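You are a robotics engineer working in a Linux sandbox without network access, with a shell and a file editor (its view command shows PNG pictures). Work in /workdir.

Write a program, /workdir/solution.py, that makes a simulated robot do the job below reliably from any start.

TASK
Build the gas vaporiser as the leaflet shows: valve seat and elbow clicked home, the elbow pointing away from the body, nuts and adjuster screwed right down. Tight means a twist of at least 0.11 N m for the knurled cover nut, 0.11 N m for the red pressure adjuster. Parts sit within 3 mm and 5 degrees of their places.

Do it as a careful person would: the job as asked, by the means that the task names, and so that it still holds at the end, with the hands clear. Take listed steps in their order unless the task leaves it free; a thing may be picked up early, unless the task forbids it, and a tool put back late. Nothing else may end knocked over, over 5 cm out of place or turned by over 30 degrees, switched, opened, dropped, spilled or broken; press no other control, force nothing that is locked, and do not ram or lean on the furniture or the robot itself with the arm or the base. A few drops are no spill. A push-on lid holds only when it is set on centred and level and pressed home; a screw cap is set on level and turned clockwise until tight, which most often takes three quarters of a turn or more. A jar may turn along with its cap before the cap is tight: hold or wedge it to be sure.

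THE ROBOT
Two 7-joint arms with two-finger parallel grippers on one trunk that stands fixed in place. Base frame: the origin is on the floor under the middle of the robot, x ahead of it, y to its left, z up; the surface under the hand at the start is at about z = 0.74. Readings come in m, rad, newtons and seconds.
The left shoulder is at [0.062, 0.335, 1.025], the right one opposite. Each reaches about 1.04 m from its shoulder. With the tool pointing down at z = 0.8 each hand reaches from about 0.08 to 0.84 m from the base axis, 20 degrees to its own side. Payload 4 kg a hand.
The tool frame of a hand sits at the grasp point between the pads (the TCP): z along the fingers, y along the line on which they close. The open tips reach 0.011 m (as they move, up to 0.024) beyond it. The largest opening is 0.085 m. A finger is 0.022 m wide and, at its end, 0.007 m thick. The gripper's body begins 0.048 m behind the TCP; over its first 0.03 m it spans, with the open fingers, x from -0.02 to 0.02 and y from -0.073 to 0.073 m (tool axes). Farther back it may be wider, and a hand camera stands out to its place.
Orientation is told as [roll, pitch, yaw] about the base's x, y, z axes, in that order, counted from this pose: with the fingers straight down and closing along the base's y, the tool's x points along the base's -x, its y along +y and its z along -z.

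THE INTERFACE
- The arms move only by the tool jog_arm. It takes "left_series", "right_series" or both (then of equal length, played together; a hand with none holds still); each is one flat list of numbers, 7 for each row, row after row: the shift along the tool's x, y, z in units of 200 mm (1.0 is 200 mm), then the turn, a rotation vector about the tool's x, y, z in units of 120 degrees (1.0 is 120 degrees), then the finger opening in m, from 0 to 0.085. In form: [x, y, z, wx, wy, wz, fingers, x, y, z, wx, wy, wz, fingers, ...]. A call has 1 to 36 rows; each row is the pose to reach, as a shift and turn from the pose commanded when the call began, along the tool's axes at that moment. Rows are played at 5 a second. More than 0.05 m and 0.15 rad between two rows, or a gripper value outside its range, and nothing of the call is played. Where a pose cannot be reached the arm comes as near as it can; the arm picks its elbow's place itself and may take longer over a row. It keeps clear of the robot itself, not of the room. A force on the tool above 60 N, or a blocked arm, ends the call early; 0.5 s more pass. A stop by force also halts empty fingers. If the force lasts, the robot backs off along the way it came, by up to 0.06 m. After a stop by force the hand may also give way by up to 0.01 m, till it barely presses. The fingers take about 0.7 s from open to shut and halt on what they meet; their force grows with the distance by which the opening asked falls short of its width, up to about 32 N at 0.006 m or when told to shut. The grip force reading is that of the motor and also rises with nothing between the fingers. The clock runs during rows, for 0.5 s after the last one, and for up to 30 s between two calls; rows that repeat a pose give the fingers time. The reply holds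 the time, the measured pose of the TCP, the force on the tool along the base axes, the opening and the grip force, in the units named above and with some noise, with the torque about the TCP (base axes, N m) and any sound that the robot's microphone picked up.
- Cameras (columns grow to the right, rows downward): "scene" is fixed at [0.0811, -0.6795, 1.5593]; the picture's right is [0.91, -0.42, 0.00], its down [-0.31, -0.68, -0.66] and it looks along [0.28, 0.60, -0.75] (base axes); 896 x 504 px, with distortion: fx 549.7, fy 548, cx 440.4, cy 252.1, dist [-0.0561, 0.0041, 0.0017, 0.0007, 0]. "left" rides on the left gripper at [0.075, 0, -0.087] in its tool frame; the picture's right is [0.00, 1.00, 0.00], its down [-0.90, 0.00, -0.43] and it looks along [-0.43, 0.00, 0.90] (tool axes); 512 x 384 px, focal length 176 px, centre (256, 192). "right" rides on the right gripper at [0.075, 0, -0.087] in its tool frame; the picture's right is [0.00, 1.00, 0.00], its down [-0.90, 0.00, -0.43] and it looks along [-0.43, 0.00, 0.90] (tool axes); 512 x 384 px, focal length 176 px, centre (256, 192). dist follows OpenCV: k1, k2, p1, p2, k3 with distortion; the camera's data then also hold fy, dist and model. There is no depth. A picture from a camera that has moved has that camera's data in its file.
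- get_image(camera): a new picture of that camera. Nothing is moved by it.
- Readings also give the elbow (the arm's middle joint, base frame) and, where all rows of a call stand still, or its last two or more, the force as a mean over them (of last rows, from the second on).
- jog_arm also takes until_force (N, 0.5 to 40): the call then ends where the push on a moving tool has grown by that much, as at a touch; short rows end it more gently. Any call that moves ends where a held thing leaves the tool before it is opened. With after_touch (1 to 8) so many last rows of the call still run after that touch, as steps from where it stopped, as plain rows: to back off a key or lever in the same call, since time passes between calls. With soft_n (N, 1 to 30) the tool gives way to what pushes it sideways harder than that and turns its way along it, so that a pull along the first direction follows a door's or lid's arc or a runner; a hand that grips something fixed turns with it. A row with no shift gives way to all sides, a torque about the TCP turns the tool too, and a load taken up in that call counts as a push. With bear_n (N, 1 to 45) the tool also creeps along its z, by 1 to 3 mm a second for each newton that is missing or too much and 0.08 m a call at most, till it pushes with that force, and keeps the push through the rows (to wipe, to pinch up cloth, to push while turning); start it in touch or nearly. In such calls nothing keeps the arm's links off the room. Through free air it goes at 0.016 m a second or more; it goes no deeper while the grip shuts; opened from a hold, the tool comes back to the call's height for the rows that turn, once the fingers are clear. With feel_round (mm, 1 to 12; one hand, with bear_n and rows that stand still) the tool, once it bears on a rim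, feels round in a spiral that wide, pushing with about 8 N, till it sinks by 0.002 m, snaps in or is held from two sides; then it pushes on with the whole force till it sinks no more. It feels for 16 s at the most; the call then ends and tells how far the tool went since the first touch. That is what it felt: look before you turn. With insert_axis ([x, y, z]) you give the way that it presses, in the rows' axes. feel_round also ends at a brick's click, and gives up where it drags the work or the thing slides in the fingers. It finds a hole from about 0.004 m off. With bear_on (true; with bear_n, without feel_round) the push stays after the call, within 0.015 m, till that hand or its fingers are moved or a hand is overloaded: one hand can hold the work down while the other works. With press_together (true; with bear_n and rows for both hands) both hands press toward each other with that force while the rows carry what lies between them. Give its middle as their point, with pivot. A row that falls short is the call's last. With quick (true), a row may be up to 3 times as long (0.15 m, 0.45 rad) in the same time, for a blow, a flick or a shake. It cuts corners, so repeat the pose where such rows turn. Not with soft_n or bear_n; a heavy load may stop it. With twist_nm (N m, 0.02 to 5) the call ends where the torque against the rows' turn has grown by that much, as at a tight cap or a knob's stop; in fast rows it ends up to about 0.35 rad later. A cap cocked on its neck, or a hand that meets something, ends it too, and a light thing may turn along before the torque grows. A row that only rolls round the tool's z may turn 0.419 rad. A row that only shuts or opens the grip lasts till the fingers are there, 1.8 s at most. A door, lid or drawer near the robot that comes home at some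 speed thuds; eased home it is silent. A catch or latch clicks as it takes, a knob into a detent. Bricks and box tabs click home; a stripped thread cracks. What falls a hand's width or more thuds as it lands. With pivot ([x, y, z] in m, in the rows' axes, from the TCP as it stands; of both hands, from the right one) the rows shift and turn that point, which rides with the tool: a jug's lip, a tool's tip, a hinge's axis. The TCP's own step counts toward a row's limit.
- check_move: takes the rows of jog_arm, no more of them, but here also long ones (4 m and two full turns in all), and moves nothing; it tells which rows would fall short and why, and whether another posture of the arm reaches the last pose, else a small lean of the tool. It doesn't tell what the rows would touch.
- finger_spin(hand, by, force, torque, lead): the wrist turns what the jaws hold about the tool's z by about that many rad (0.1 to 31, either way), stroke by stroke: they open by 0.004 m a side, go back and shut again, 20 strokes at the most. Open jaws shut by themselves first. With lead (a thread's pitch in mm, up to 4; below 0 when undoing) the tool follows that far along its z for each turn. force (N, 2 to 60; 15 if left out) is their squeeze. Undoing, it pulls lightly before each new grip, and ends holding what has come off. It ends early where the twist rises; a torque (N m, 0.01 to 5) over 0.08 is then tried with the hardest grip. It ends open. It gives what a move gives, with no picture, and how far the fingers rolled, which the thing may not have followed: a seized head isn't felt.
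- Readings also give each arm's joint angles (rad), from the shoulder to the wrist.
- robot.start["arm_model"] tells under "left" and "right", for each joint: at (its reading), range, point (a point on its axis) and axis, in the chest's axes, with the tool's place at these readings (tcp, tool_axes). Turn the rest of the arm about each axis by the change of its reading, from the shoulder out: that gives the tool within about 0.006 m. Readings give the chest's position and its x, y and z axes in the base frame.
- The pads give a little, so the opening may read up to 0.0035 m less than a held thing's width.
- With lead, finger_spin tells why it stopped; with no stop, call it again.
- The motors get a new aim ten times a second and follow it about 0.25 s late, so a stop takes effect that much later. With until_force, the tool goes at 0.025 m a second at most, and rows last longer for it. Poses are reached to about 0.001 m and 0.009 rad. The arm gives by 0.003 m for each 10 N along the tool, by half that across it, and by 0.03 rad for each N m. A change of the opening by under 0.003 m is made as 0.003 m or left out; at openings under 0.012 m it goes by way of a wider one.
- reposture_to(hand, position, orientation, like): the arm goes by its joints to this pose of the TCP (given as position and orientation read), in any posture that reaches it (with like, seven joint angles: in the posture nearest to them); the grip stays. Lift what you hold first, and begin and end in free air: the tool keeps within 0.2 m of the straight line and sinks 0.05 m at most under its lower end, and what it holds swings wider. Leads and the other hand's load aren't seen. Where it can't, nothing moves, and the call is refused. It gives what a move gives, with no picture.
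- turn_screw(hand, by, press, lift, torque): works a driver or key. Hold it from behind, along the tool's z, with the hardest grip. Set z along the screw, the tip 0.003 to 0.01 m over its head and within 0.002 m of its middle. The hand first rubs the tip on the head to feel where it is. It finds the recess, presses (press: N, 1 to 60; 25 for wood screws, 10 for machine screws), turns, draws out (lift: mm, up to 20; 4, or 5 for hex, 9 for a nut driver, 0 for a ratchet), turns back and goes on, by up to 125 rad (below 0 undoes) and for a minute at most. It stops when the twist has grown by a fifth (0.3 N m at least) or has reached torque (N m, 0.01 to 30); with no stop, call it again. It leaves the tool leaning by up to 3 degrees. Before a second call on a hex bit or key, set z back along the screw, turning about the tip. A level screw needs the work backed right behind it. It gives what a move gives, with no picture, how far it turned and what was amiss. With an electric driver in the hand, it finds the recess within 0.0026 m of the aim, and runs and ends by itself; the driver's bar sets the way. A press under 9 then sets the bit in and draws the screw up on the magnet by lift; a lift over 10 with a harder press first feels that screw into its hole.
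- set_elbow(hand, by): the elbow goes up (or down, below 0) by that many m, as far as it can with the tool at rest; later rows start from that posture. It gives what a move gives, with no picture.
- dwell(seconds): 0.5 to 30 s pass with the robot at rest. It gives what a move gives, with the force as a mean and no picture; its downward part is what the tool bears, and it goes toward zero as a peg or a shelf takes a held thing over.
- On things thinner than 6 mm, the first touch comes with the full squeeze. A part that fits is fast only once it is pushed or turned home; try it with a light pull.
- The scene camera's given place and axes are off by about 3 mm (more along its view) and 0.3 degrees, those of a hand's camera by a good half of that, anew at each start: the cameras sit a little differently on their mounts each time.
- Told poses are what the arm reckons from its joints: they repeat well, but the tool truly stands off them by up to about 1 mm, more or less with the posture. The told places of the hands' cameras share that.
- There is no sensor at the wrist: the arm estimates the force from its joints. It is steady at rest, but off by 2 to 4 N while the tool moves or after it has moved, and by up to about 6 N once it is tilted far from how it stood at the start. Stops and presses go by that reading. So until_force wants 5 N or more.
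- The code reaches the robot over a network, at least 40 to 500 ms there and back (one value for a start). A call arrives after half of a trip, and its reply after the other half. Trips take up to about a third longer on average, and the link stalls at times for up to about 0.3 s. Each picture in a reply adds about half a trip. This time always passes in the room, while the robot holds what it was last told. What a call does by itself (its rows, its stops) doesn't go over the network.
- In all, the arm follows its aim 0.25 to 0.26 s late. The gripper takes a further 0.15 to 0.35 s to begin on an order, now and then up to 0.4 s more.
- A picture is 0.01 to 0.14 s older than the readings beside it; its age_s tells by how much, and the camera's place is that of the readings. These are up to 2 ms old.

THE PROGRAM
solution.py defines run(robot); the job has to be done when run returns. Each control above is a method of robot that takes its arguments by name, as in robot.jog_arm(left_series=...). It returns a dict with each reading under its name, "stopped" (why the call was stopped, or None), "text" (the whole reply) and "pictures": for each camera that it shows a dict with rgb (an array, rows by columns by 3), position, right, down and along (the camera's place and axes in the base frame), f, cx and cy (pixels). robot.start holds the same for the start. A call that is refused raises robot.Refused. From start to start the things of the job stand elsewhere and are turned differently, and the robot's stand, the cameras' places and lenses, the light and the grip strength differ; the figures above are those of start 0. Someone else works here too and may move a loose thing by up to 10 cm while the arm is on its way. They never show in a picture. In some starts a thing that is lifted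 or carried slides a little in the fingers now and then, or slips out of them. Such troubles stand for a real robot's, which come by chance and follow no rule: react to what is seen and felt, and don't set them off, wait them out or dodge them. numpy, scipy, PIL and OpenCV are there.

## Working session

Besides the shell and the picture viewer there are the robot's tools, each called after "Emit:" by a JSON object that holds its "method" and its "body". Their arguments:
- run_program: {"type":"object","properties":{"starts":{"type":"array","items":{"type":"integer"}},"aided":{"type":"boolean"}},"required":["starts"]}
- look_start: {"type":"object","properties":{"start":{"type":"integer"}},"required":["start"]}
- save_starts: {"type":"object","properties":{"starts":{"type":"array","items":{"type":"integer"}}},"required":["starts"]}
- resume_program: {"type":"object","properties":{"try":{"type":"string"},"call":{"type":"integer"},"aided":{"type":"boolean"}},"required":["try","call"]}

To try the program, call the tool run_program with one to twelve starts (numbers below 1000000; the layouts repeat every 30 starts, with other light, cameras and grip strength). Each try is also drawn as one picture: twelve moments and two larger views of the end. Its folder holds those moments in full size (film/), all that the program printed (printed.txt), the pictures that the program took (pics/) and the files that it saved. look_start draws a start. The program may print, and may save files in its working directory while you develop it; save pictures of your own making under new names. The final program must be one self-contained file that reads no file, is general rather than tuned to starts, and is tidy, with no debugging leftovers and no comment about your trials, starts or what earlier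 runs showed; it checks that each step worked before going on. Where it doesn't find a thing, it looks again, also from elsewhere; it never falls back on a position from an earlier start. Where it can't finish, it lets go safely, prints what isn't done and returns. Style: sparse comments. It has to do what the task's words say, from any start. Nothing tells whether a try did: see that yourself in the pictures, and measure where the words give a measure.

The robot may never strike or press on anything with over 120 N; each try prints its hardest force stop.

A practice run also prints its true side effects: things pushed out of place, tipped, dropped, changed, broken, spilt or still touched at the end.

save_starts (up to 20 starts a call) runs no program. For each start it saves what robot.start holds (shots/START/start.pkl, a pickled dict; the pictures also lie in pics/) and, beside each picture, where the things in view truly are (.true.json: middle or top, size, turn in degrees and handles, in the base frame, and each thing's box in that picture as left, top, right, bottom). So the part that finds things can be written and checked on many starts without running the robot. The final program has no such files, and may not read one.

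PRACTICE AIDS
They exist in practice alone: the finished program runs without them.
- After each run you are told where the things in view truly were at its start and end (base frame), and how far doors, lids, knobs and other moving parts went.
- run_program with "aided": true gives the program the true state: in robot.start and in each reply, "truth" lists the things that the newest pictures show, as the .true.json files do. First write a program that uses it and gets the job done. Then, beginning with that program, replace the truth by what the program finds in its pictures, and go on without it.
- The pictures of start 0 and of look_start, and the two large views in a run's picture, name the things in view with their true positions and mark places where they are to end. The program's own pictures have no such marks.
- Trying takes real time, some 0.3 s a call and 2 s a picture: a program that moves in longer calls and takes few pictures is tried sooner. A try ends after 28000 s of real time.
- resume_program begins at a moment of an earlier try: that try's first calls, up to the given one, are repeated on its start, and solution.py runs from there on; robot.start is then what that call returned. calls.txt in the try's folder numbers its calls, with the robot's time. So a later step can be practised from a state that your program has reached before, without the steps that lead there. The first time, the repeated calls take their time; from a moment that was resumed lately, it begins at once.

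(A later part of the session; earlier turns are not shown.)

```bash
cd /workdir && cat src/e_bench.py
```

```text
# ---------------------------------------------------------------- what is on the bench

class Thing:
    """A loose part as one picture showed it."""

    def __init__(self, kind, posture, spot, offset, score, view):
        self.kind, self.posture, self.score, self.view = kind, posture, score, view
        self.p, self.pose = spot.p, spot @ offset
        self.quality = score / norm(spot.p - view.camera.p)
        self.original = self

    def carried(self, carry):
        """The same part as it would lie after a move."""
        other = copy.copy(self)
        other.p, other.pose = carry @ self.p, carry @ self.pose
        return other

    def flip(self):
        self.posture, self.pose = 'upside down', self.pose @ self.kind.flip

    @property
    def handle(self):
        """The rod by which the part can be held however it lies: its middle, axis and length."""
        kind, pose = self.kind, self.pose
        if kind is ROCKER:
            return pose @ (-0.0135, 0, 0.005), pose.R[:, 0], 0.022
        foot = kind.tips if kind.rim else 0.0
        return pose @ (0, 0, (foot + kind.height) / 2), pose.R[:, 2], kind.height - foot

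    @property
    def cylinders(self):
        kind = self.kind
        if self.posture == 'astray':
            return [(*self.p[:2], kind.radius, self.handle[0][2] - TABLE + kind.height / 2)]
        if kind is COVER:
            return [(*self.p[:2], kind.radius, 0.015), (*self.p[:2], 0.04, 0.025), (*self.p[:2], 0.023, kind.height)]
        if kind is ROCKER:
            return [(*(self.pose @ (x, 0, 0))[:2], 0.013, kind.height) for x in (-0.017, 0, 0.017)]
        if kind is ELBOW:
            return [(*(self.pose @ (x, 0, z))[:2], 0.017, kind.height) for x, z in ((0, 0.016), (0.022, 0.021))]
        if self.posture == 'lying':
            return [(*self.p[:2], np.hypot(kind.radius, kind.height / 2), kind.width)]
        return [(*self.p[:2], kind.radius, kind.height)]


def shows_pad(view, rocker):
    pad, bar = view.sample(view.project(rocker @ np.array([(-0.0206, 0, 0.01), (-0.01, 0, 0.01)]))).sum(1)
    return pad < 0.7 * bar


def match(view, patch, kind, posture, offset):
    """Fits one posture of a part to a patch's outline; returns a Thing or None."""
    shape = posed(kind.shape, offset)
    period = 360 if posture == 'lying' else kind.period
    centre = middle(patch)
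    start = at_height(view.cast(centre, TABLE + min(kind.height, kind.width) / 2), TABLE)

    def outline(pose):
        return hull(view.project(pose @ shape(pose.inv() @ view.camera.p)[0]))

    guesses = []
    for yaw in rad(np.arange(0, period, 10)) if period else [0.0]:
        pose = Pose(start, rz(yaw))
        pose = pose.shifted(view.cast(centre) - view.cast(middle(outline(pose))))
        guesses.append((overlap(outline(pose), patch), yaw, pose))
    guesses.sort(key=lambda guess: -guess[0])
    distinct = guesses[:1]
    for guess in guesses:
        if guess[0] > 0.8 * guesses[0][0] and all(abs(wrap(guess[1] - other[1])) > rad(35) for other in distinct):
            distinct.append(guess)
    best = None
    for cover, _, guess in distinct[:6]:
        if cover < 0.45:
            continue
        turns = rad(np.arange(-15, 16, 3)) if period else (0.0,)
        for radius in (0.001, 0.003 + 0.12 * kind.radius):
            pose, _ = search(view, shape, guess, radius, turns)
            pose, score = fit([view], shape, pose, [3e-3, 3e-3, 0, 0, 0, 0.1 * bool(period)], (2, 1.5, 1.5))
            score *= overlap(outline(pose), patch) * (1 if kind is not ROCKER or shows_pad(view, pose) else 0.3)
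            if best is None or score > best.score:
                best = Thing(kind, posture, pose, offset, score, view)
    return best


def match_round(view, pixels, shape, rim, period):
    """Finds a large round thing, which may be partly out of view, by its rim (height, radius) and then its turn."""
    edge = join([ring(0, 0, *rim, gap=4)])
    centre = view.cast(np.mean(pixels, axis=1)[::-1], TABLE + rim[0] * MM)
    pose, _ = search(view, lambda eye: edge, Pose(at_height(centre, TABLE)), 0.035)
    pose, _ = search(view, shape, pose, 0.002, rad(np.arange(0, period or 1, 2.5)))
    pose, score = fit([view], shape, pose, [3e-3, 3e-3, 0, 0, 0, 0.05 * bool(period)])
    return pose, score * view.sees(pose @ shape(pose.inv() @ view.camera.p)[0]).mean()


def distance(points, cylinders):
    """From each point to each cylinder (x, y, radius, height) that stands on the table; below 0 inside."""
    c = np.array(cylinders)
    aside = norm(points[..., None, :2] - c[:, :2], axis=-1) - c[:, 2]
    above = points[..., None, 2] - TABLE - c[:, 3]
    return np.hypot(np.maximum(aside, 0), np.maximum(above, 0)) + np.minimum(np.maximum(aside, above), 0)


class Bench:
    """What is known of the table: the body, the loose parts and the leaflet."""

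    def __init__(self):
        self.body, self.leaflet = None, None
        self.done, self.things, self.dropped, self.pictures = [], [], set(), []
        self.missed = []  # where a part seemed to be, but a closer look or the fingers found none

    @property
    def stage(self):
        kinds = [step.kind for step in self.done]
        return 'covered' if COVER in kinds else 'open' if DIAPHRAGM in kinds else 'empty'

    @property
    def shape(self):
        return body_shape(self.stage, [step.at for step in self.done if step.kind is NUT])

    @property
    def wanted(self):
        return list(dict.fromkeys(step.kind for step in STEPS if step not in self.done))

    def behind_leaflet(self, P, eye):
        """Which points stand behind the leaflet or are hidden by it."""
        if self.leaflet is None:
            return np.zeros(P.shape[:-1], bool)
        P, eye = self.leaflet[0].inv() @ P, self.leaflet[0].inv() @ eye
        depth, ahead = P[..., 0] - LEAFLET_LEAN * P[..., 2], max(LEAFLET_LEAN * eye[2] - eye[0], 0)
        crossing = eye[1] + (P[..., 1] - eye[1]) * ahead / np.maximum(ahead + depth, 1e-6)
        return (depth > 0) & (np.minimum(np.abs(P[..., 1]), np.abs(crossing)) < self.leaflet[1])

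    def before_leaflet(self, patches):
        return patches.odd & ~self.behind_leaflet(patches.spot, patches.view.camera.p)

    def body_mask(self, view):
        mask = np.zeros(view.rgb.shape[:2], np.uint8)
        for x, y, r, h in self.body_cylinders():
            P = np.vstack([ring(x, y, TABLE + z, r + 0.0015, gap=r / 4)[0] for z in (0, h)])
            if ((view.camera.inv() @ P)[:, 2] > 0.03).all():
                cv2.fillConvexPoly(mask, np.int32(hull(view.project(P))), 1)
        return mask > 0

    def identify(self, patches, pixels, area, whole):
        view, (rows, columns) = patches.view, pixels
        patch = hull(np.c_[columns, rows])
        found = []
        for kind in self.wanted:
            footprint = np.pi * kind.radius * (kind.radius if kind.period != 360 else kind.width / 2)
            if not 0.4 < area / footprint < 4.5 or patches.has(kind.colours)[pixels].mean() < 0.3:
                continue
            if kind.rim:
                pose, score = match_round(view, pixels, kind.shape, kind.rim, kind.period)
                if score > 0.45:
                    found.append((score, Thing(kind, 'upright', pose, Pose((0, 0, 0)), score, view)))
                continue
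            for posture, offset in kind.postures if whole else ():
                thing = match(view, patch, kind, posture, offset)
                if thing and thing.score > 0.2:
                    usual = posture == 'upright' or kind is ELBOW or kind in self.dropped
                    found.append((thing.score * (1 if usual else 0.7), thing))
        return max(found, key=lambda pair: pair[0])[1] if found else None

    def notice(self, patches):
        """Brings the list of loose parts up to date with a picture."""
        around = np.array([(x, y, 0.003) for x in (-0.004, 0, 0.004) for y in (-0.004, 0, 0.004)])
        self.things = [thing for thing in self.things if patches.share(~patches.bare, thing.p + around) != 0]
        loose = self.before_leaflet(patches) & ~self.body_mask(patches.view)
        unexplained = np.zeros_like(loose)
        for pixels, area, whole in patches.split(loose):
            new = self.identify(patches, pixels, area, whole)
            unexplained[pixels] = new is None or new.score < 0.35
            self.add(new)
        # A part may have run together with glare or with its neighbour.
        for mask in [patches.sharp] + [patches.has(colours) for colours in {kind.colours for kind in self.wanted}]:
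            for pixels, area, whole in patches.split(ndimage.binary_closing(mask) & unexplained):
                new = self.identify(patches, pixels, area, whole)
                if new and new.score > 0.35:
                    self.add(new)
                    unexplained[pixels] = False

    def forget(self, thing):
        self.things = [other for other in self.things if other is not thing]

    def add(self, new):
        if new is None or not (0.2 < new.p[0] < 0.85 and abs(new.p[1]) < 0.65):
            return
        doubtful = new.score < 0.42 and any(norm(new.p - p) < 0.03 for p in self.missed)
        same = [old for old in self.things if norm(old.p - new.p) < 0.016]
        if not doubtful and not any(norm(old.p - new.p) < 0.006 and old.quality > 1.2 * new.quality for old in same):
            self.things = [old for old in self.things if old not in same] + [new]

    def find_body(self, pictures, best_score=0.4):
        best, rim = None, (COVER_FOOT + EAR, 57.5) if self.stage == 'covered' else (RIM, 58)
        for patches in pictures:
            for pixels, area, _ in patches.split(self.before_leaflet(patches)):
                if 0.008 < area < 0.06:
                    pose, score = match_round(patches.view, pixels, self.shape, rim, 360)
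                    if score > best_score and patches.view.sees(pose @ (np.r_[SPIGOT_AT, SPIGOT_TOP] * MM)):
                        best, best_score = pose, score
        return best

    def find_leaflet(self, pictures):
        """The leaflet's foot is the nearest long straight edge with paper beyond it and table before it."""
        points = [np.zeros((0, 3))]
        for patches in pictures:
            paper = patches.has('white grey')
            for pixels, area, _ in patches.split(paper):
                P = patches.spot[pixels]
                P = P[patches.view.sees(P - 0.006 * EX) & (P[:, 0] > 0.5)]
                if area > 0.002 and len(P):
                    u, v = np.round(patches.view.project(P - 0.006 * EX)).astype(int).T
                    points.append(P[~paper[v, u] & (~patches.odd[v, u] | patches.has('brass bronze')[v, u])])
        P = np.unique(np.round(np.vstack(points) / 0.003), axis=0) * 0.003
        best, longest = None, 0.1
        for yaw in rad(np.arange(-40, 41)):
            x, y, _ = (P @ rz(yaw)).T
            for front in np.arange(0.4, 0.9, 0.003):
                on = np.sort(y[np.abs(x - front - 0.003) < 0.004])
                runs = np.split(on, np.flatnonzero(np.diff(on) > 0.04) + 1)
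                on = max(runs, key=len)
                if len(on) and len(on) * 0.0015 > longest:
                    longest = len(on) * 0.0015
                    half = max(on[-1] - on[0], 2 * LEAFLET_WIDTH - (on[-1] - on[0])) / 2
                    best = Pose(rz(yaw) @ (front, (on[0] + on[-1]) / 2, TABLE), rz(yaw)), half
        return best

    def likely_middles(self, pictures, kind, around):
        """Points in the room where several pictures show a part's colour and the body is not."""
        k = np.arange(-0.13, 0.13, 0.004)
        grid = np.stack(np.meshgrid(k + around[0], k + around[1], TABLE + np.arange(0.006, 0.08, 0.004)), -1)
        votes = np.zeros(grid.shape[:-1])
        for patches in pictures:
            colour = ndimage.binary_fill_holes(patches.has(kind.colours.split()[0])) + 0.5 * patches.has(kind.colours)
            colour = cv2.GaussianBlur(np.float32(colour), (0, 0), 400 * (kind.radius if kind.rim else kind.width / 2))
            u, v = np.moveaxis(patches.view.project(grid), -1, 0)
            votes += np.sqrt(ndimage.map_coordinates(colour, [v, u], order=1))
        peaks = (votes == ndimage.maximum_filter(votes, 5)) & (votes > 0.4 * len(pictures))
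        points = grid[peaks][np.argsort(-votes[peaks])]
        return [p for p in points if self.has_room(kind, p)][:2 if kind.rim or kind is ELBOW else 6]

    def has_room(self, kind, p):
        """Whether a part's middle can be at a point without being in the body, or being another part."""
        others = [thing for thing in self.things if thing.kind is not kind or thing.score > 0.6]
        gap = distance(p[None], self.body_cylinders() + [c for thing in others for c in thing.cylinders]).min()
        missed = any(norm(p - other) < 0.005 for other in self.missed)
        return not missed and not self.behind_leaflet(p, p) and (bool(kind.rim) or gap > 0.003)

    def find_stray(self, pictures, kind, around, place):
        """A part that may lie anyhow: on or against other things, or in its own place.

        Many attitudes are fitted at each likely point; then the best fits are jogged and fitted again."""
        views, solid = [patches.view for patches in pictures], isinstance(kind.shape, Solid)
        middle = EZ * (kind.rim[0] * MM if kind.rim else kind.height / 2)
        sigma = np.array([0.004 + 0.1 * kind.radius] * 3 + [0.3, 0.3, 0.4 * bool(kind.period)])

        def fitted(pose):
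            pose, score = fit(views, kind.shape, pose, sigma, (12, 8, 6, 4, 2, 1.5) if kind.rim else (4, 3, 2, 1.5))
            inside = [pose @ (0.7 * kind.shape(pose.inv() @ view.camera.p)[0] + 0.3 * middle) for view in views]
            main, any_colour = (np.mean([patches.share(patches.has(names), P) or 0 for patches, P in zip(pictures, inside)])
                                for names in (kind.colours.split()[0], kind.colours))
            centre = pose @ middle
            possible = centre[2] > TABLE + 0.002 and (norm(pose.p - place.p) < 0.006 or self.has_room(kind, centre))
            possible &= solid or pose.R[2, 2] > 0.5
            possible &= kind is not ROCKER or sum(shows_pad(view, pose) for view in views) > 1
            return score * min(1, any_colour / 0.6) * min(1, main / 0.2) * possible, pose

        heights = np.linspace(1, -1, 40) if solid else np.linspace(1, 0.55, 16 if kind is DIAPHRAGM else 9)
        attitudes = [rot(np.arccos(z) * flat(2.4 * i)) @ rz(turn) for i, z in enumerate(heights)
                     for turn in rad(np.arange(0, kind.period or 1, 45))]
        guesses = [Pose(p - R @ middle, R) for p in self.likely_middles(pictures, kind, around) for R in attitudes]
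        fits, random = [fitted(pose) for pose in guesses + [place]], np.random.default_rng(0)
        for _ in range(8):
            fits = sorted(fits, key=lambda pair: -pair[0])[:5]
            for _, pose in fits * 3:
                shift, turn = (0.6 * sigma * random.normal(size=6)).reshape(2, 3)
                fits.append(fitted(pose @ pivoted(middle, rot(turn)).shifted(shift)))
        score, pose = max(fits, key=lambda pair: pair[0])
        spot = Pose(at_height(pose @ middle, TABLE))
        return Thing(kind, 'astray', spot, spot.inv() @ pose, score, views[0]) if score > (0.4 if kind is SPRING else 0.55) else None

    def body_cylinders(self):
        local = body_bulk(self.stage)
        for step in self.done:
            if not step.kind.rim:
                along = np.arange(-22, 23, 11) if step.kind is ROCKER else (0,)
                local += [(step.at[0] + x, step.at[1], step.kind.width / MM / 2, (step.home + step.kind.height) / MM)
                          for x in along]
        local = np.array(local) * MM
        return list(np.c_[(self.body @ (local[:, :3] * (1, 1, 0)))[:, :2], local[:, 2:]])

    def free(self, p, radius, ignore=None):
        """Whether the table was seen bare all round a spot, and nothing has come there since."""
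        P = np.vstack([ring(p[0], p[1], TABLE, r, gap=0.008)[0] for r in np.linspace(0.005, radius + 0.02, 4)])
        return (self.clearance(at_height(p, TABLE + 0.01)[None], np.array([radius]), ignore) > 0.03
                and any((patches.share(patches.bare, P) or 0) > 0.95 and patches.view.sees(P).all()
                        for patches in self.pictures))

    def clearance(self, centres, radii, ignore=None, body=True):
        """The least gap between some spheres and the things on the table."""
        cylinders = [c for thing in self.things if thing is not ignore for c in thing.cylinders]
        cylinders += self.body_cylinders() if body and self.body is not None else []
        gap = (distance(centres, cylinders) - radii[:, None]).min() if cylinders else 1.0
        if self.leaflet is not None:
            x, y, z = np.moveaxis(self.leaflet[0].inv() @ centres, -1, 0)
            gaps = [(LEAFLET_LEAN * z - x) / np.hypot(1, LEAFLET_LEAN), np.abs(y) - self.leaflet[1], z - LEAFLET_HEIGHT]
            gap = min(gap, (np.max(gaps, axis=0) - radii).min())
        return float(gap)
```

```bash
cd /workdir && sed -n 1,360p src/f_job.py
```

```text
# ---------------------------------------------------------------- getting about, looking, taking

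def lowest_tip(pose, width):
    return min((pose @ (x, y, tip_reach(width)))[2] for x in (-0.011, 0.011) for y in (-width / 2, width / 2))


def pinch(thing):
    """For a part in any posture: the middle and width of a grip, and the yaws at which it can be made."""
    kind, pose = thing.kind, thing.pose
    if kind is ELBOW and thing.posture != 'upright':
        return pose @ (0.0115, 0, 0.02), 0.049, pose.yaw + rad([90, 270])
    centre = pose @ (0, 0, (kind.tips + kind.height) / 2)
    if thing.posture == 'lying':
        return centre, kind.width, heading(pose.R[:, 2]) + rad([0, 180])
    if kind is ROCKER:
        centre = centre - 0.0135 * pose.R[:, 0]
    return centre, kind.width, pose.yaw + (rad([0, 180]) if kind.period == 360 else kind.turns)


class Hands:
    """Both arms over the bench."""

    def __init__(self, robot):
        self.robot, self.reading = robot, robot.start
        self.arms = [Arm(self, 'left'), Arm(self, 'right')]
        self.bench = Bench()
        self.active, self.last_seen, self.clicks, self.tried = None, np.array([0.5, 0.0, TABLE]), 0, []

    def use(self, arm):
        if self.active not in (None, arm):
            self.park(self.active)
        self.active = arm

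    def park(self, arm):
        """Takes an arm out of the way, and back into its usual posture if it has left that."""
        if not arm.contorted:
            try:
                return self.travel(arm, arm.parking)
            except Setback:
                pass
        high = at_height(arm.aim.p, TABLE + 0.27)
        for p in (high, np.minimum(high, (0.45, 1, 2))):
            arm.move(Pose(p, arm.aim.R))
            arm.resync()
        if arm.tool.p[2] < TABLE + 0.17:
            raise Setback(f'the {arm.name} arm does not get clear')
        return arm.repose(arm.parking)

    def cost(self, arm, pose, opening=None, ignore=None, body=True):
        """How awkward a pose is; infinite if it is out of reach or touches something."""
        if not arm.reaches(pose) or arm.stretch(pose.shifted(at_height((0, 0), TABLE + 0.1 - pose.p[2]))) > 0.728:
            return np.inf
        gap = self.bench.clearance(*arm.spheres([pose], opening), ignore, body)
        if gap < 0.002:
            return np.inf
        return (max(0, 1 - gap / 0.025) * 3 + (arm.winding(pose) / rad(150)) ** 4
                + ((arm.stretch(pose) - 0.48) / 0.24) ** 2 + 0.05 * abs(arm.winding(pose) - arm.winding(arm.aim)))

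    def travel(self, arm, goal, opening=None, descend=True):
        """Rises as far as needed to pass over everything, goes across and, if asked to, down to the goal."""
        for z in TABLE + np.arange(0.085, 0.33, 0.008):
            ends = [Pose(at_height(pose.p, max(z, pose.p[2])), pose.R) for pose in (arm.aim, goal)]
            path = ends[:1] + arm.steps(*ends, 0.015)
            gap = self.bench.clearance(*arm.spheres(path, max(arm.opening, opening or 0)))
            if gap > 0.012 and min(map(arm.stretch, path)) > 0.258:
                break
        if ends[0].p[2] > arm.aim.p[2] + 0.002:
            arm.go(ends[0], step=0.025)
        arm.go(*ends[1:], *[goal] * descend, opening=opening)

    def look_down(self, arm, point, height, yaw=None, opening=None):
        """A picture from straight above a point, or from as near to that as can be."""
        self.use(arm)
        if arm.contorted and not arm.hold and arm.aim.R[2, 2] < -0.99:
            self.park(arm)
        yaw = yaw_of(arm.aim.R) if yaw is None else yaw
        inward = -flat(arm.bearing(point))
        options = []
        for turn in rad(np.arange(-180, 180, 15)):
            R = down(yaw + turn)
            for back, up in ((0, 0), (0, 0.02), (0, 0.04), (0.03, 0), (-0.04, 0), (0.03, 0.04), (0.07, 0.02), (0, 0.08)):
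                pose = Pose(at_height(point, TABLE + height + up) + back * inward - R @ CAMERA_AT, R)
                options.append((0.4 * abs(turn) + 25 * up + 40 * abs(back), pose))
        for _, pose in sorted(options, key=lambda option: option[0]):
            if arm.reaches(pose) and self.bench.clearance(*arm.spheres([pose], opening)) > 0.0125:
                self.travel(arm, pose, opening)
                return arm.look()
        raise Setback('there is no place from which to look')

    def nearest_arm(self, p):
        return min(self.arms, key=lambda arm: abs(norm(p[:2] - arm.shoulder[:2]) - 0.4) - 0.05 * (arm is self.active))

    def overview(self, p):
        arm = self.nearest_arm(p)
        return Patches(self.look_down(arm, p - arm.side * 0.075 * EY, 0.28, arm.side * np.pi / 2, 0.085))

    def survey(self):
        bench = self.bench
        for x in (0.5, 0.4):
            bench.pictures += [self.overview(np.array([x, y, TABLE])) for y in (-0.42, -0.26, -0.1, 0.1, 0.26, 0.42)]
            bench.leaflet = bench.find_leaflet(bench.pictures)
            bench.body = bench.find_body(bench.pictures)
            if bench.body is not None:
                for patches in bench.pictures:
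                    bench.notice(patches)
                return
        raise Setback('the body was not found')

    def calibrate(self, arm):
        """Three pictures of the body from round about tell how the camera really sits on the hand."""
        bench = self.bench
        for _ in range(3):
            self.find_body(arm)
            centre = bench.body.p - flat(arm.bearing(bench.body.p)) * max(0, arm.stretch(Pose(bench.body.p, TOOL_DOWN)) - 0.66)
            views = []
            for yaw in rad([90, 180, 270])[::arm.side] + arm.bearing(centre):
                self.travel(arm, Pose(centre + 0.095 * EZ, down(yaw)), 0.085)
                views.append(arm.look())
            body, score = fit(views, bench.shape, bench.body, [5e-3, 5e-3, 0, 0, 0, 0.1], (4, 4, 3, 3, 2, 2, 1.5, 1.5),
                              [2e-3] * 3 + [rad(0.2)] * 3)
            if score > 0.5:
                bench.body = body
                return
            arm.mount[:] = 0
        raise Setback(f'the {arm.name} camera does not show the body clearly')

    def fit_body(self, view, least=0.5):
        """The body's exact pose, if the picture shows it about where it was."""
        bench = self.bench
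        body, _ = search(view, bench.shape, bench.body, 0.006, rad([-3, -1.5, 0, 1.5, 3]))
        body, score = fit([view], bench.shape, body, [2e-3, 2e-3, 5e-4, 0, 0, 0.03])
        return Pose(at_height(body.p, TABLE), body.R) if score > least else None

    def find_body(self, arm, yaw=None):
        """Looks at the body from above, and round about if it is no longer there. Returns the picture."""
        bench, last = self.bench, self.bench.body.p
        for shift in [(0, 0, 0), (0, 0, 0), 0.1 * EY, -0.1 * EY, -0.1 * EX, 0.1 * EX]:
            view = self.look_down(arm, bench.body.p, 0.19, yaw)
            body = self.fit_body(view)
            if body:
                bench.body = body
                return view
            moved = bench.find_body([Patches(self.look_down(arm, last + shift, 0.28, yaw))])
            bench.body = moved or bench.body
        raise Setback('the body was not found')

    def seek(self, kind):
        """The best known part of a kind; if there is none, looks from more and more places."""
        bench = self.bench
        alike = [thing.p for thing in bench.things if thing.kind.colours == kind.colours]
        places = [np.array([x, y, TABLE]) for x in (0.36, 0.5, 0.64) for y in np.arange(-0.48, 0.5, 0.16)]
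        places = [self.last_seen] + sorted(places, key=lambda p: norm(p - self.last_seen))
        while True:
            found = [thing for thing in bench.things if thing.kind is kind]
            if found:
                return min(found, key=lambda thing: norm(thing.p - bench.body.p) - 2 * min(thing.score, 0.5))
            if alike and (len(places) < 18 or kind not in bench.dropped):
                p = alike.pop()
                bench.notice(Patches(self.look_down(self.nearest_arm(p), p, 0.17)))
            elif places:
                bench.notice(self.overview(places.pop(0)))
            else:
                return None

    def inspect(self, arm, thing, yaw=None):
        """The part as seen from close above; None if it is not there or is something else."""
        bench, kind, self.last_seen = self.bench, thing.kind, thing.p
        try:
            view = self.look_down(arm, thing.p, 0.16 + kind.radius / 3, yaw, min(0.085, pinch(thing)[1] + 0.016))
        finally:
            bench.forget(thing)
        bench.notice(Patches(view))
        least = 0.3 if kind not in bench.dropped else 0.7 if kind.rim else 0.42
        there = [new for new in bench.things if new.kind is kind and norm(new.p - thing.p) < 0.015]
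        bench.things = [new for new in bench.things if new not in there or new.score > least]
        return next((new for new in there if new.view is view and new.score > least), None)

    def upside_down(self, arm, thing, grasp):
        """Whether a standing part has its narrow foot on top, judged from above and from the side."""
        self.travel(arm, grasp, thing.kind.width + 0.016, descend=False)
        views, sigma = (thing.view, arm.look()), [1e-3, 1e-3, 0, 0, 0, 0]
        upright, flipped = (np.mean([fit([view], shape, thing.pose, sigma, (2, 1.5, 1.5))[1] for view in views])
                            for shape in (thing.kind.shape, posed(thing.kind.shape, thing.kind.flip)))
        return upright < flipped + 0.11

    def close_on(self, arm, grasp, opening, slack=0.002):
        """Comes down to a pose and shuts the fingers; returns their width."""
        self.travel(arm, grasp, min(0.085, opening), descend=False)
        if arm.feel(grasp, 8):
            if arm.tool.p[2] > grasp.p[2] + slack:
                raise Setback('a finger came down on something')
            arm.ease()
        arm.grip(0)
        return arm.width

    def take(self, arm, thing, grasp):
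        """Comes down on a part, shuts the fingers on it and lifts it."""
        width = pinch(thing)[1]
        if not -0.003 < self.close_on(arm, grasp, width + 0.016) - width < 0.002:
            raise Setback(f'the fingers missed the {thing.kind.name}')
        self.bench.forget(thing)
        arm.hold = Hold(thing, arm.tool, arm.width)
        arm.rise(0.02)
        return arm.hold

    def in_hand(self, arm, view):
        """Where a picture shows the held part, in the tool's frame; raises if it has slid."""
        hold, hidden = arm.hold, view.held
        view.held = ()
        pose, score = fit([view], hold.kind.shape, view.tool @ hold.pose,
                          [1e-3, 1e-3, 0, 0, 0, 0.02 * bool(hold.kind.period)], (2, 2, 1.5, 1.5))
        view.held, pose = hidden, view.tool.inv() @ pose
        if score < 0.3 or norm(pose.p - hold.pose.p) > 0.0018:
            raise Setback(f'the {hold.kind.name} has slid in the fingers')
        return pose

    def set_down(self, arm, pose):
        """Lowers the held part till it stands on the table, with the tool near a pose, and lets go."""
        hold = arm.hold
        self.travel(arm, pose, descend=False)
        arm.go(pose.shifted(0.02 * EZ), step=0.02)
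        arm.feel(pose.shifted(-0.04 * EZ), 6, 0.002)
        self.last_seen = at_height(arm.tool @ hold.pose.p, TABLE)
        arm.release(0.014)
        arm.rise(0.05)
        self.bench.dropped.add(hold.kind)
        self.bench.notice(Patches(self.look_down(arm, self.last_seen, 0.17)))

    def free_spots(self, thing):
        """Spots on the table with room for a part, the handiest first."""
        spots = [np.array([x, y, TABLE]) for x in np.arange(0.3, 0.66, 0.025) for y in np.arange(-0.4, 0.4, 0.025)]
        spots.sort(key=lambda p: norm(p - thing.p) + norm(p - (0.48, 0, TABLE)))
        return (p for p in spots if self.bench.free(p, thing.kind.radius + 0.01, thing))

    def put_aside(self, arm):
        """Sets the held part on a free spot with the hand upright, whichever way it hangs there."""
        hold = arm.hold
        hang = max(tip_reach(hold.width) + 0.003, hold.spheres[:, 2:].sum(1).max())
        for p in self.free_spots(hold.thing):
            for turn in rad([0, 45, -45, 90, -90, 180]):
                pose = Pose(p + hang * EZ, down(yaw_of(arm.aim.R) + turn))
                if self.cost(arm, pose) < 2:
                    return self.set_down(arm, pose)
        return self.set_down(arm, hold.taken)

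    def retrieve(self, thing):
        """Gets hold of a part in an awkward place by any grip that has room, and puts it aside."""
        bench, kind, (centre, axis, length) = self.bench, thing.kind, thing.handle
        options = []
        for arm, yaw, lean, shift in product(self.arms, rad(np.arange(0, 360, 15)), rad([0, 14, -14, 28, -28]),
                                             (0, 0.006, -0.006)):
            R = down(yaw, lean)
            along = abs(axis @ R[:, 1])
            width = along * length + np.sqrt(1 - along ** 2) * kind.width
            grasp = Pose(centre, R) @ Pose((shift, 0, 0.004 - tip_reach(width)))
            grasp = grasp.shifted(max(0, TABLE + 0.002 - lowest_tip(grasp, width)) * EZ)
            if arm.reaches(grasp) and arm.reaches(grasp.shifted(0.06 * EZ)):
                gap = bench.clearance(*arm.spheres([grasp], width + 0.008), thing)
                cost = 400 * max(0, 0.005 - gap) + 60 * abs(shift) + 3 * min(along, 1.1 - along)
                cost += 4 * norm(np.cross(axis, R[:, 2])) if kind.rim else abs(lean)
                cost += sum(norm(old.p - grasp.p) < 0.01 and abs(old.R[:, 1] @ R[:, 1]) > 0.9 for old in self.tried)
                options.append((cost + (arm.winding(grasp) / rad(150)) ** 4, arm, grasp, width))
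        if not options:
            raise Setback(f'the {kind.name} is out of reach')
        _, arm, grasp, width = min(options, key=lambda option: option[0])
        self.tried.append(grasp)
        self.use(arm)
        if self.close_on(arm, grasp, width + 0.008, 0.007) < 0.008:
            bench.missed.append(centre)
            raise Setback(f'the fingers missed the {kind.name}')
        start, on_body = arm.aim, not kind.rim and distance(centre, bench.body_cylinders()).min() < 0.012
        if arm.feel(start.shifted(0.012 * EZ), 8, 0.003) or (on_body and not self.fit_body(arm.look(), 0.35)):
            arm.feel(start, 6, 0.003)
            raise Setback(f'the {kind.name} is caught')
        bench.forget(thing)
        arm.hold = Hold(thing, start, arm.width)
        self.put_aside(arm)

    def relocate(self, arm, thing, suits):
        """Moves a part to a free spot, turned as needed, where it suits."""
        kind, (centre, width, yaws) = thing.kind, pinch(thing)
        tips = kind.tips if thing.posture == 'upright' else 0.003
        across = np.cross(flat(arm.bearing(centre)), EZ)
        options = []
        for lean, yaw in product(rad([0, 7, -7, 14, -14]), yaws):
            grasp = Pose(centre, rot(lean * across) @ down(yaw)) @ Pose((0, 0, 0.005 - tip_reach(width)))
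            grasp = grasp.shifted((TABLE + tips - lowest_tip(grasp, width)) * EZ)
            askew = abs(lean * grasp.R[:, 1] @ np.cross(across, EZ))
            options.append((self.cost(arm, grasp, width + 0.016, thing) + 8 * abs(lean) + 20 * askew, grasp))
        cost, grasp = min(options, key=lambda option: option[0])
        for p in self.free_spots(thing) if cost < np.inf else ():
            for turn in rad([0, 45, -45, 90, -90, 135, -135, 180]):
                carry = Pose(p - thing.p) @ pivoted(thing.p, rz(turn))
                if self.cost(arm, carry @ grasp, width + 0.016, thing) < 3 and suits(thing.carried(carry)):
                    self.use(arm)
                    return self.set_down(arm, carry @ self.take(arm, thing, grasp).taken)
        return self.retrieve(thing)

    def tilts(self, arm, thing):
        """Ways to take a fallen part with a leaning hand and give it a quarter turn: (cost, grasp, end)."""
        centre, width, yaws = pinch(thing)
        tops = [flat(heading(thing.pose.R[:, 2]))] if thing.posture == 'lying' else [flat(yaw) for yaw in yaws[::2]]
        ways = []
        for top in tops:
            quarter = pivoted(centre, rot(np.cross(top, EZ) * np.pi / 2))
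            after = quarter @ thing.pose
            foot = after.p[2] - (thing.posture != 'lying') * thing.kind.width / 2
            quarter = quarter.shifted((TABLE - foot) * EZ)
            for lean, side in ((rad(30), 1), (rad(60), -1)):
                z = -np.cos(lean) * EZ - np.sin(lean) * top
                x = side * (np.cos(lean) * top - np.sin(lean) * EZ)
                grasp = Pose(centre + (0.006 - tip_reach(width)) * z, np.c_[x, np.cross(z, x), z])
                grasp = grasp.shifted(max(0, TABLE + 0.0012 - lowest_tip(grasp, width)) * EZ)
                grasp = grasp.shifted(max(0, TABLE + 0.0005 - lowest_tip(quarter @ grasp, width)) * top)
                first = self.cost(arm, grasp, width + 0.016, thing.original)
                for turn in rad(np.arange(-180, 180, 30)) if first < np.inf else ():
                    end = pivoted(centre, rz(turn)) @ quarter @ grasp
                    cost = first + self.cost(arm, end, width + 0.016, thing.original) + 0.3 * abs(turn)
                    path = arm.steps(grasp.shifted(0.05 * EZ), end.shifted(0.05 * EZ), turn=0.25) if cost < np.inf else []
                    if path and all(0.285 < arm.stretch(pose) < 0.715 and arm.keeps_off_wall(pose) for pose in path) \
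                            and self.bench.clearance(*arm.spheres(path, width), thing.original) > 0.01:
                        ways.append((cost, grasp, end))
        return sorted(ways, key=lambda way: way[0])

    def arm_to_turn(self, thing):
        """The arm that can best turn a fallen part where it lies, or else the nearest."""
        costs = {arm: way[0] for arm in self.arms for way in self.tilts(arm, thing)[:1]}
        return min(costs, key=costs.get) if costs else self.nearest_arm(thing.p)

    def turn_up(self, arm, thing):
        """Stands a lying part up, or lays an upside-down one on its side; if need be, moves it first."""
        self.use(arm)
        for _, grasp, end in self.tilts(arm, thing)[:6]:
            if arm.can_follow([grasp.shifted(0.06 * EZ), grasp, end.shifted(0.05 * EZ), end]):
                self.take(arm, thing, grasp)
                return self.set_down(arm, end)
        return self.relocate(arm, thing, lambda there: norm(there.p - thing.p) + norm(there.pose.R - thing.pose.R) > 0.05
                             and any(way[0] < 2 for way in self.tilts(arm, there)))


# ---------------------------------------------------------------- the build

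class Job(Hands):
    def __init__(self, robot):
        super().__init__(robot)
        self.hold = None  # how the present step's part was taken
        self.seat = None  # the tool's pose on the body once the present step's part is in
        self.lost = None  # where the present step's part was dropped, till it is found
        self.shaken, self.redone, self.turns = False, set(), 0.0

    @property
    def step(self):
        return next(step for step in STEPS if step not in self.bench.done)

    def plan(self, step, thing, arms):
        """The easiest way to take a standing part straight to its place: the arm, its pose and that pose on the part."""
        kind, options = step.kind, []
        for arm in arms:
```

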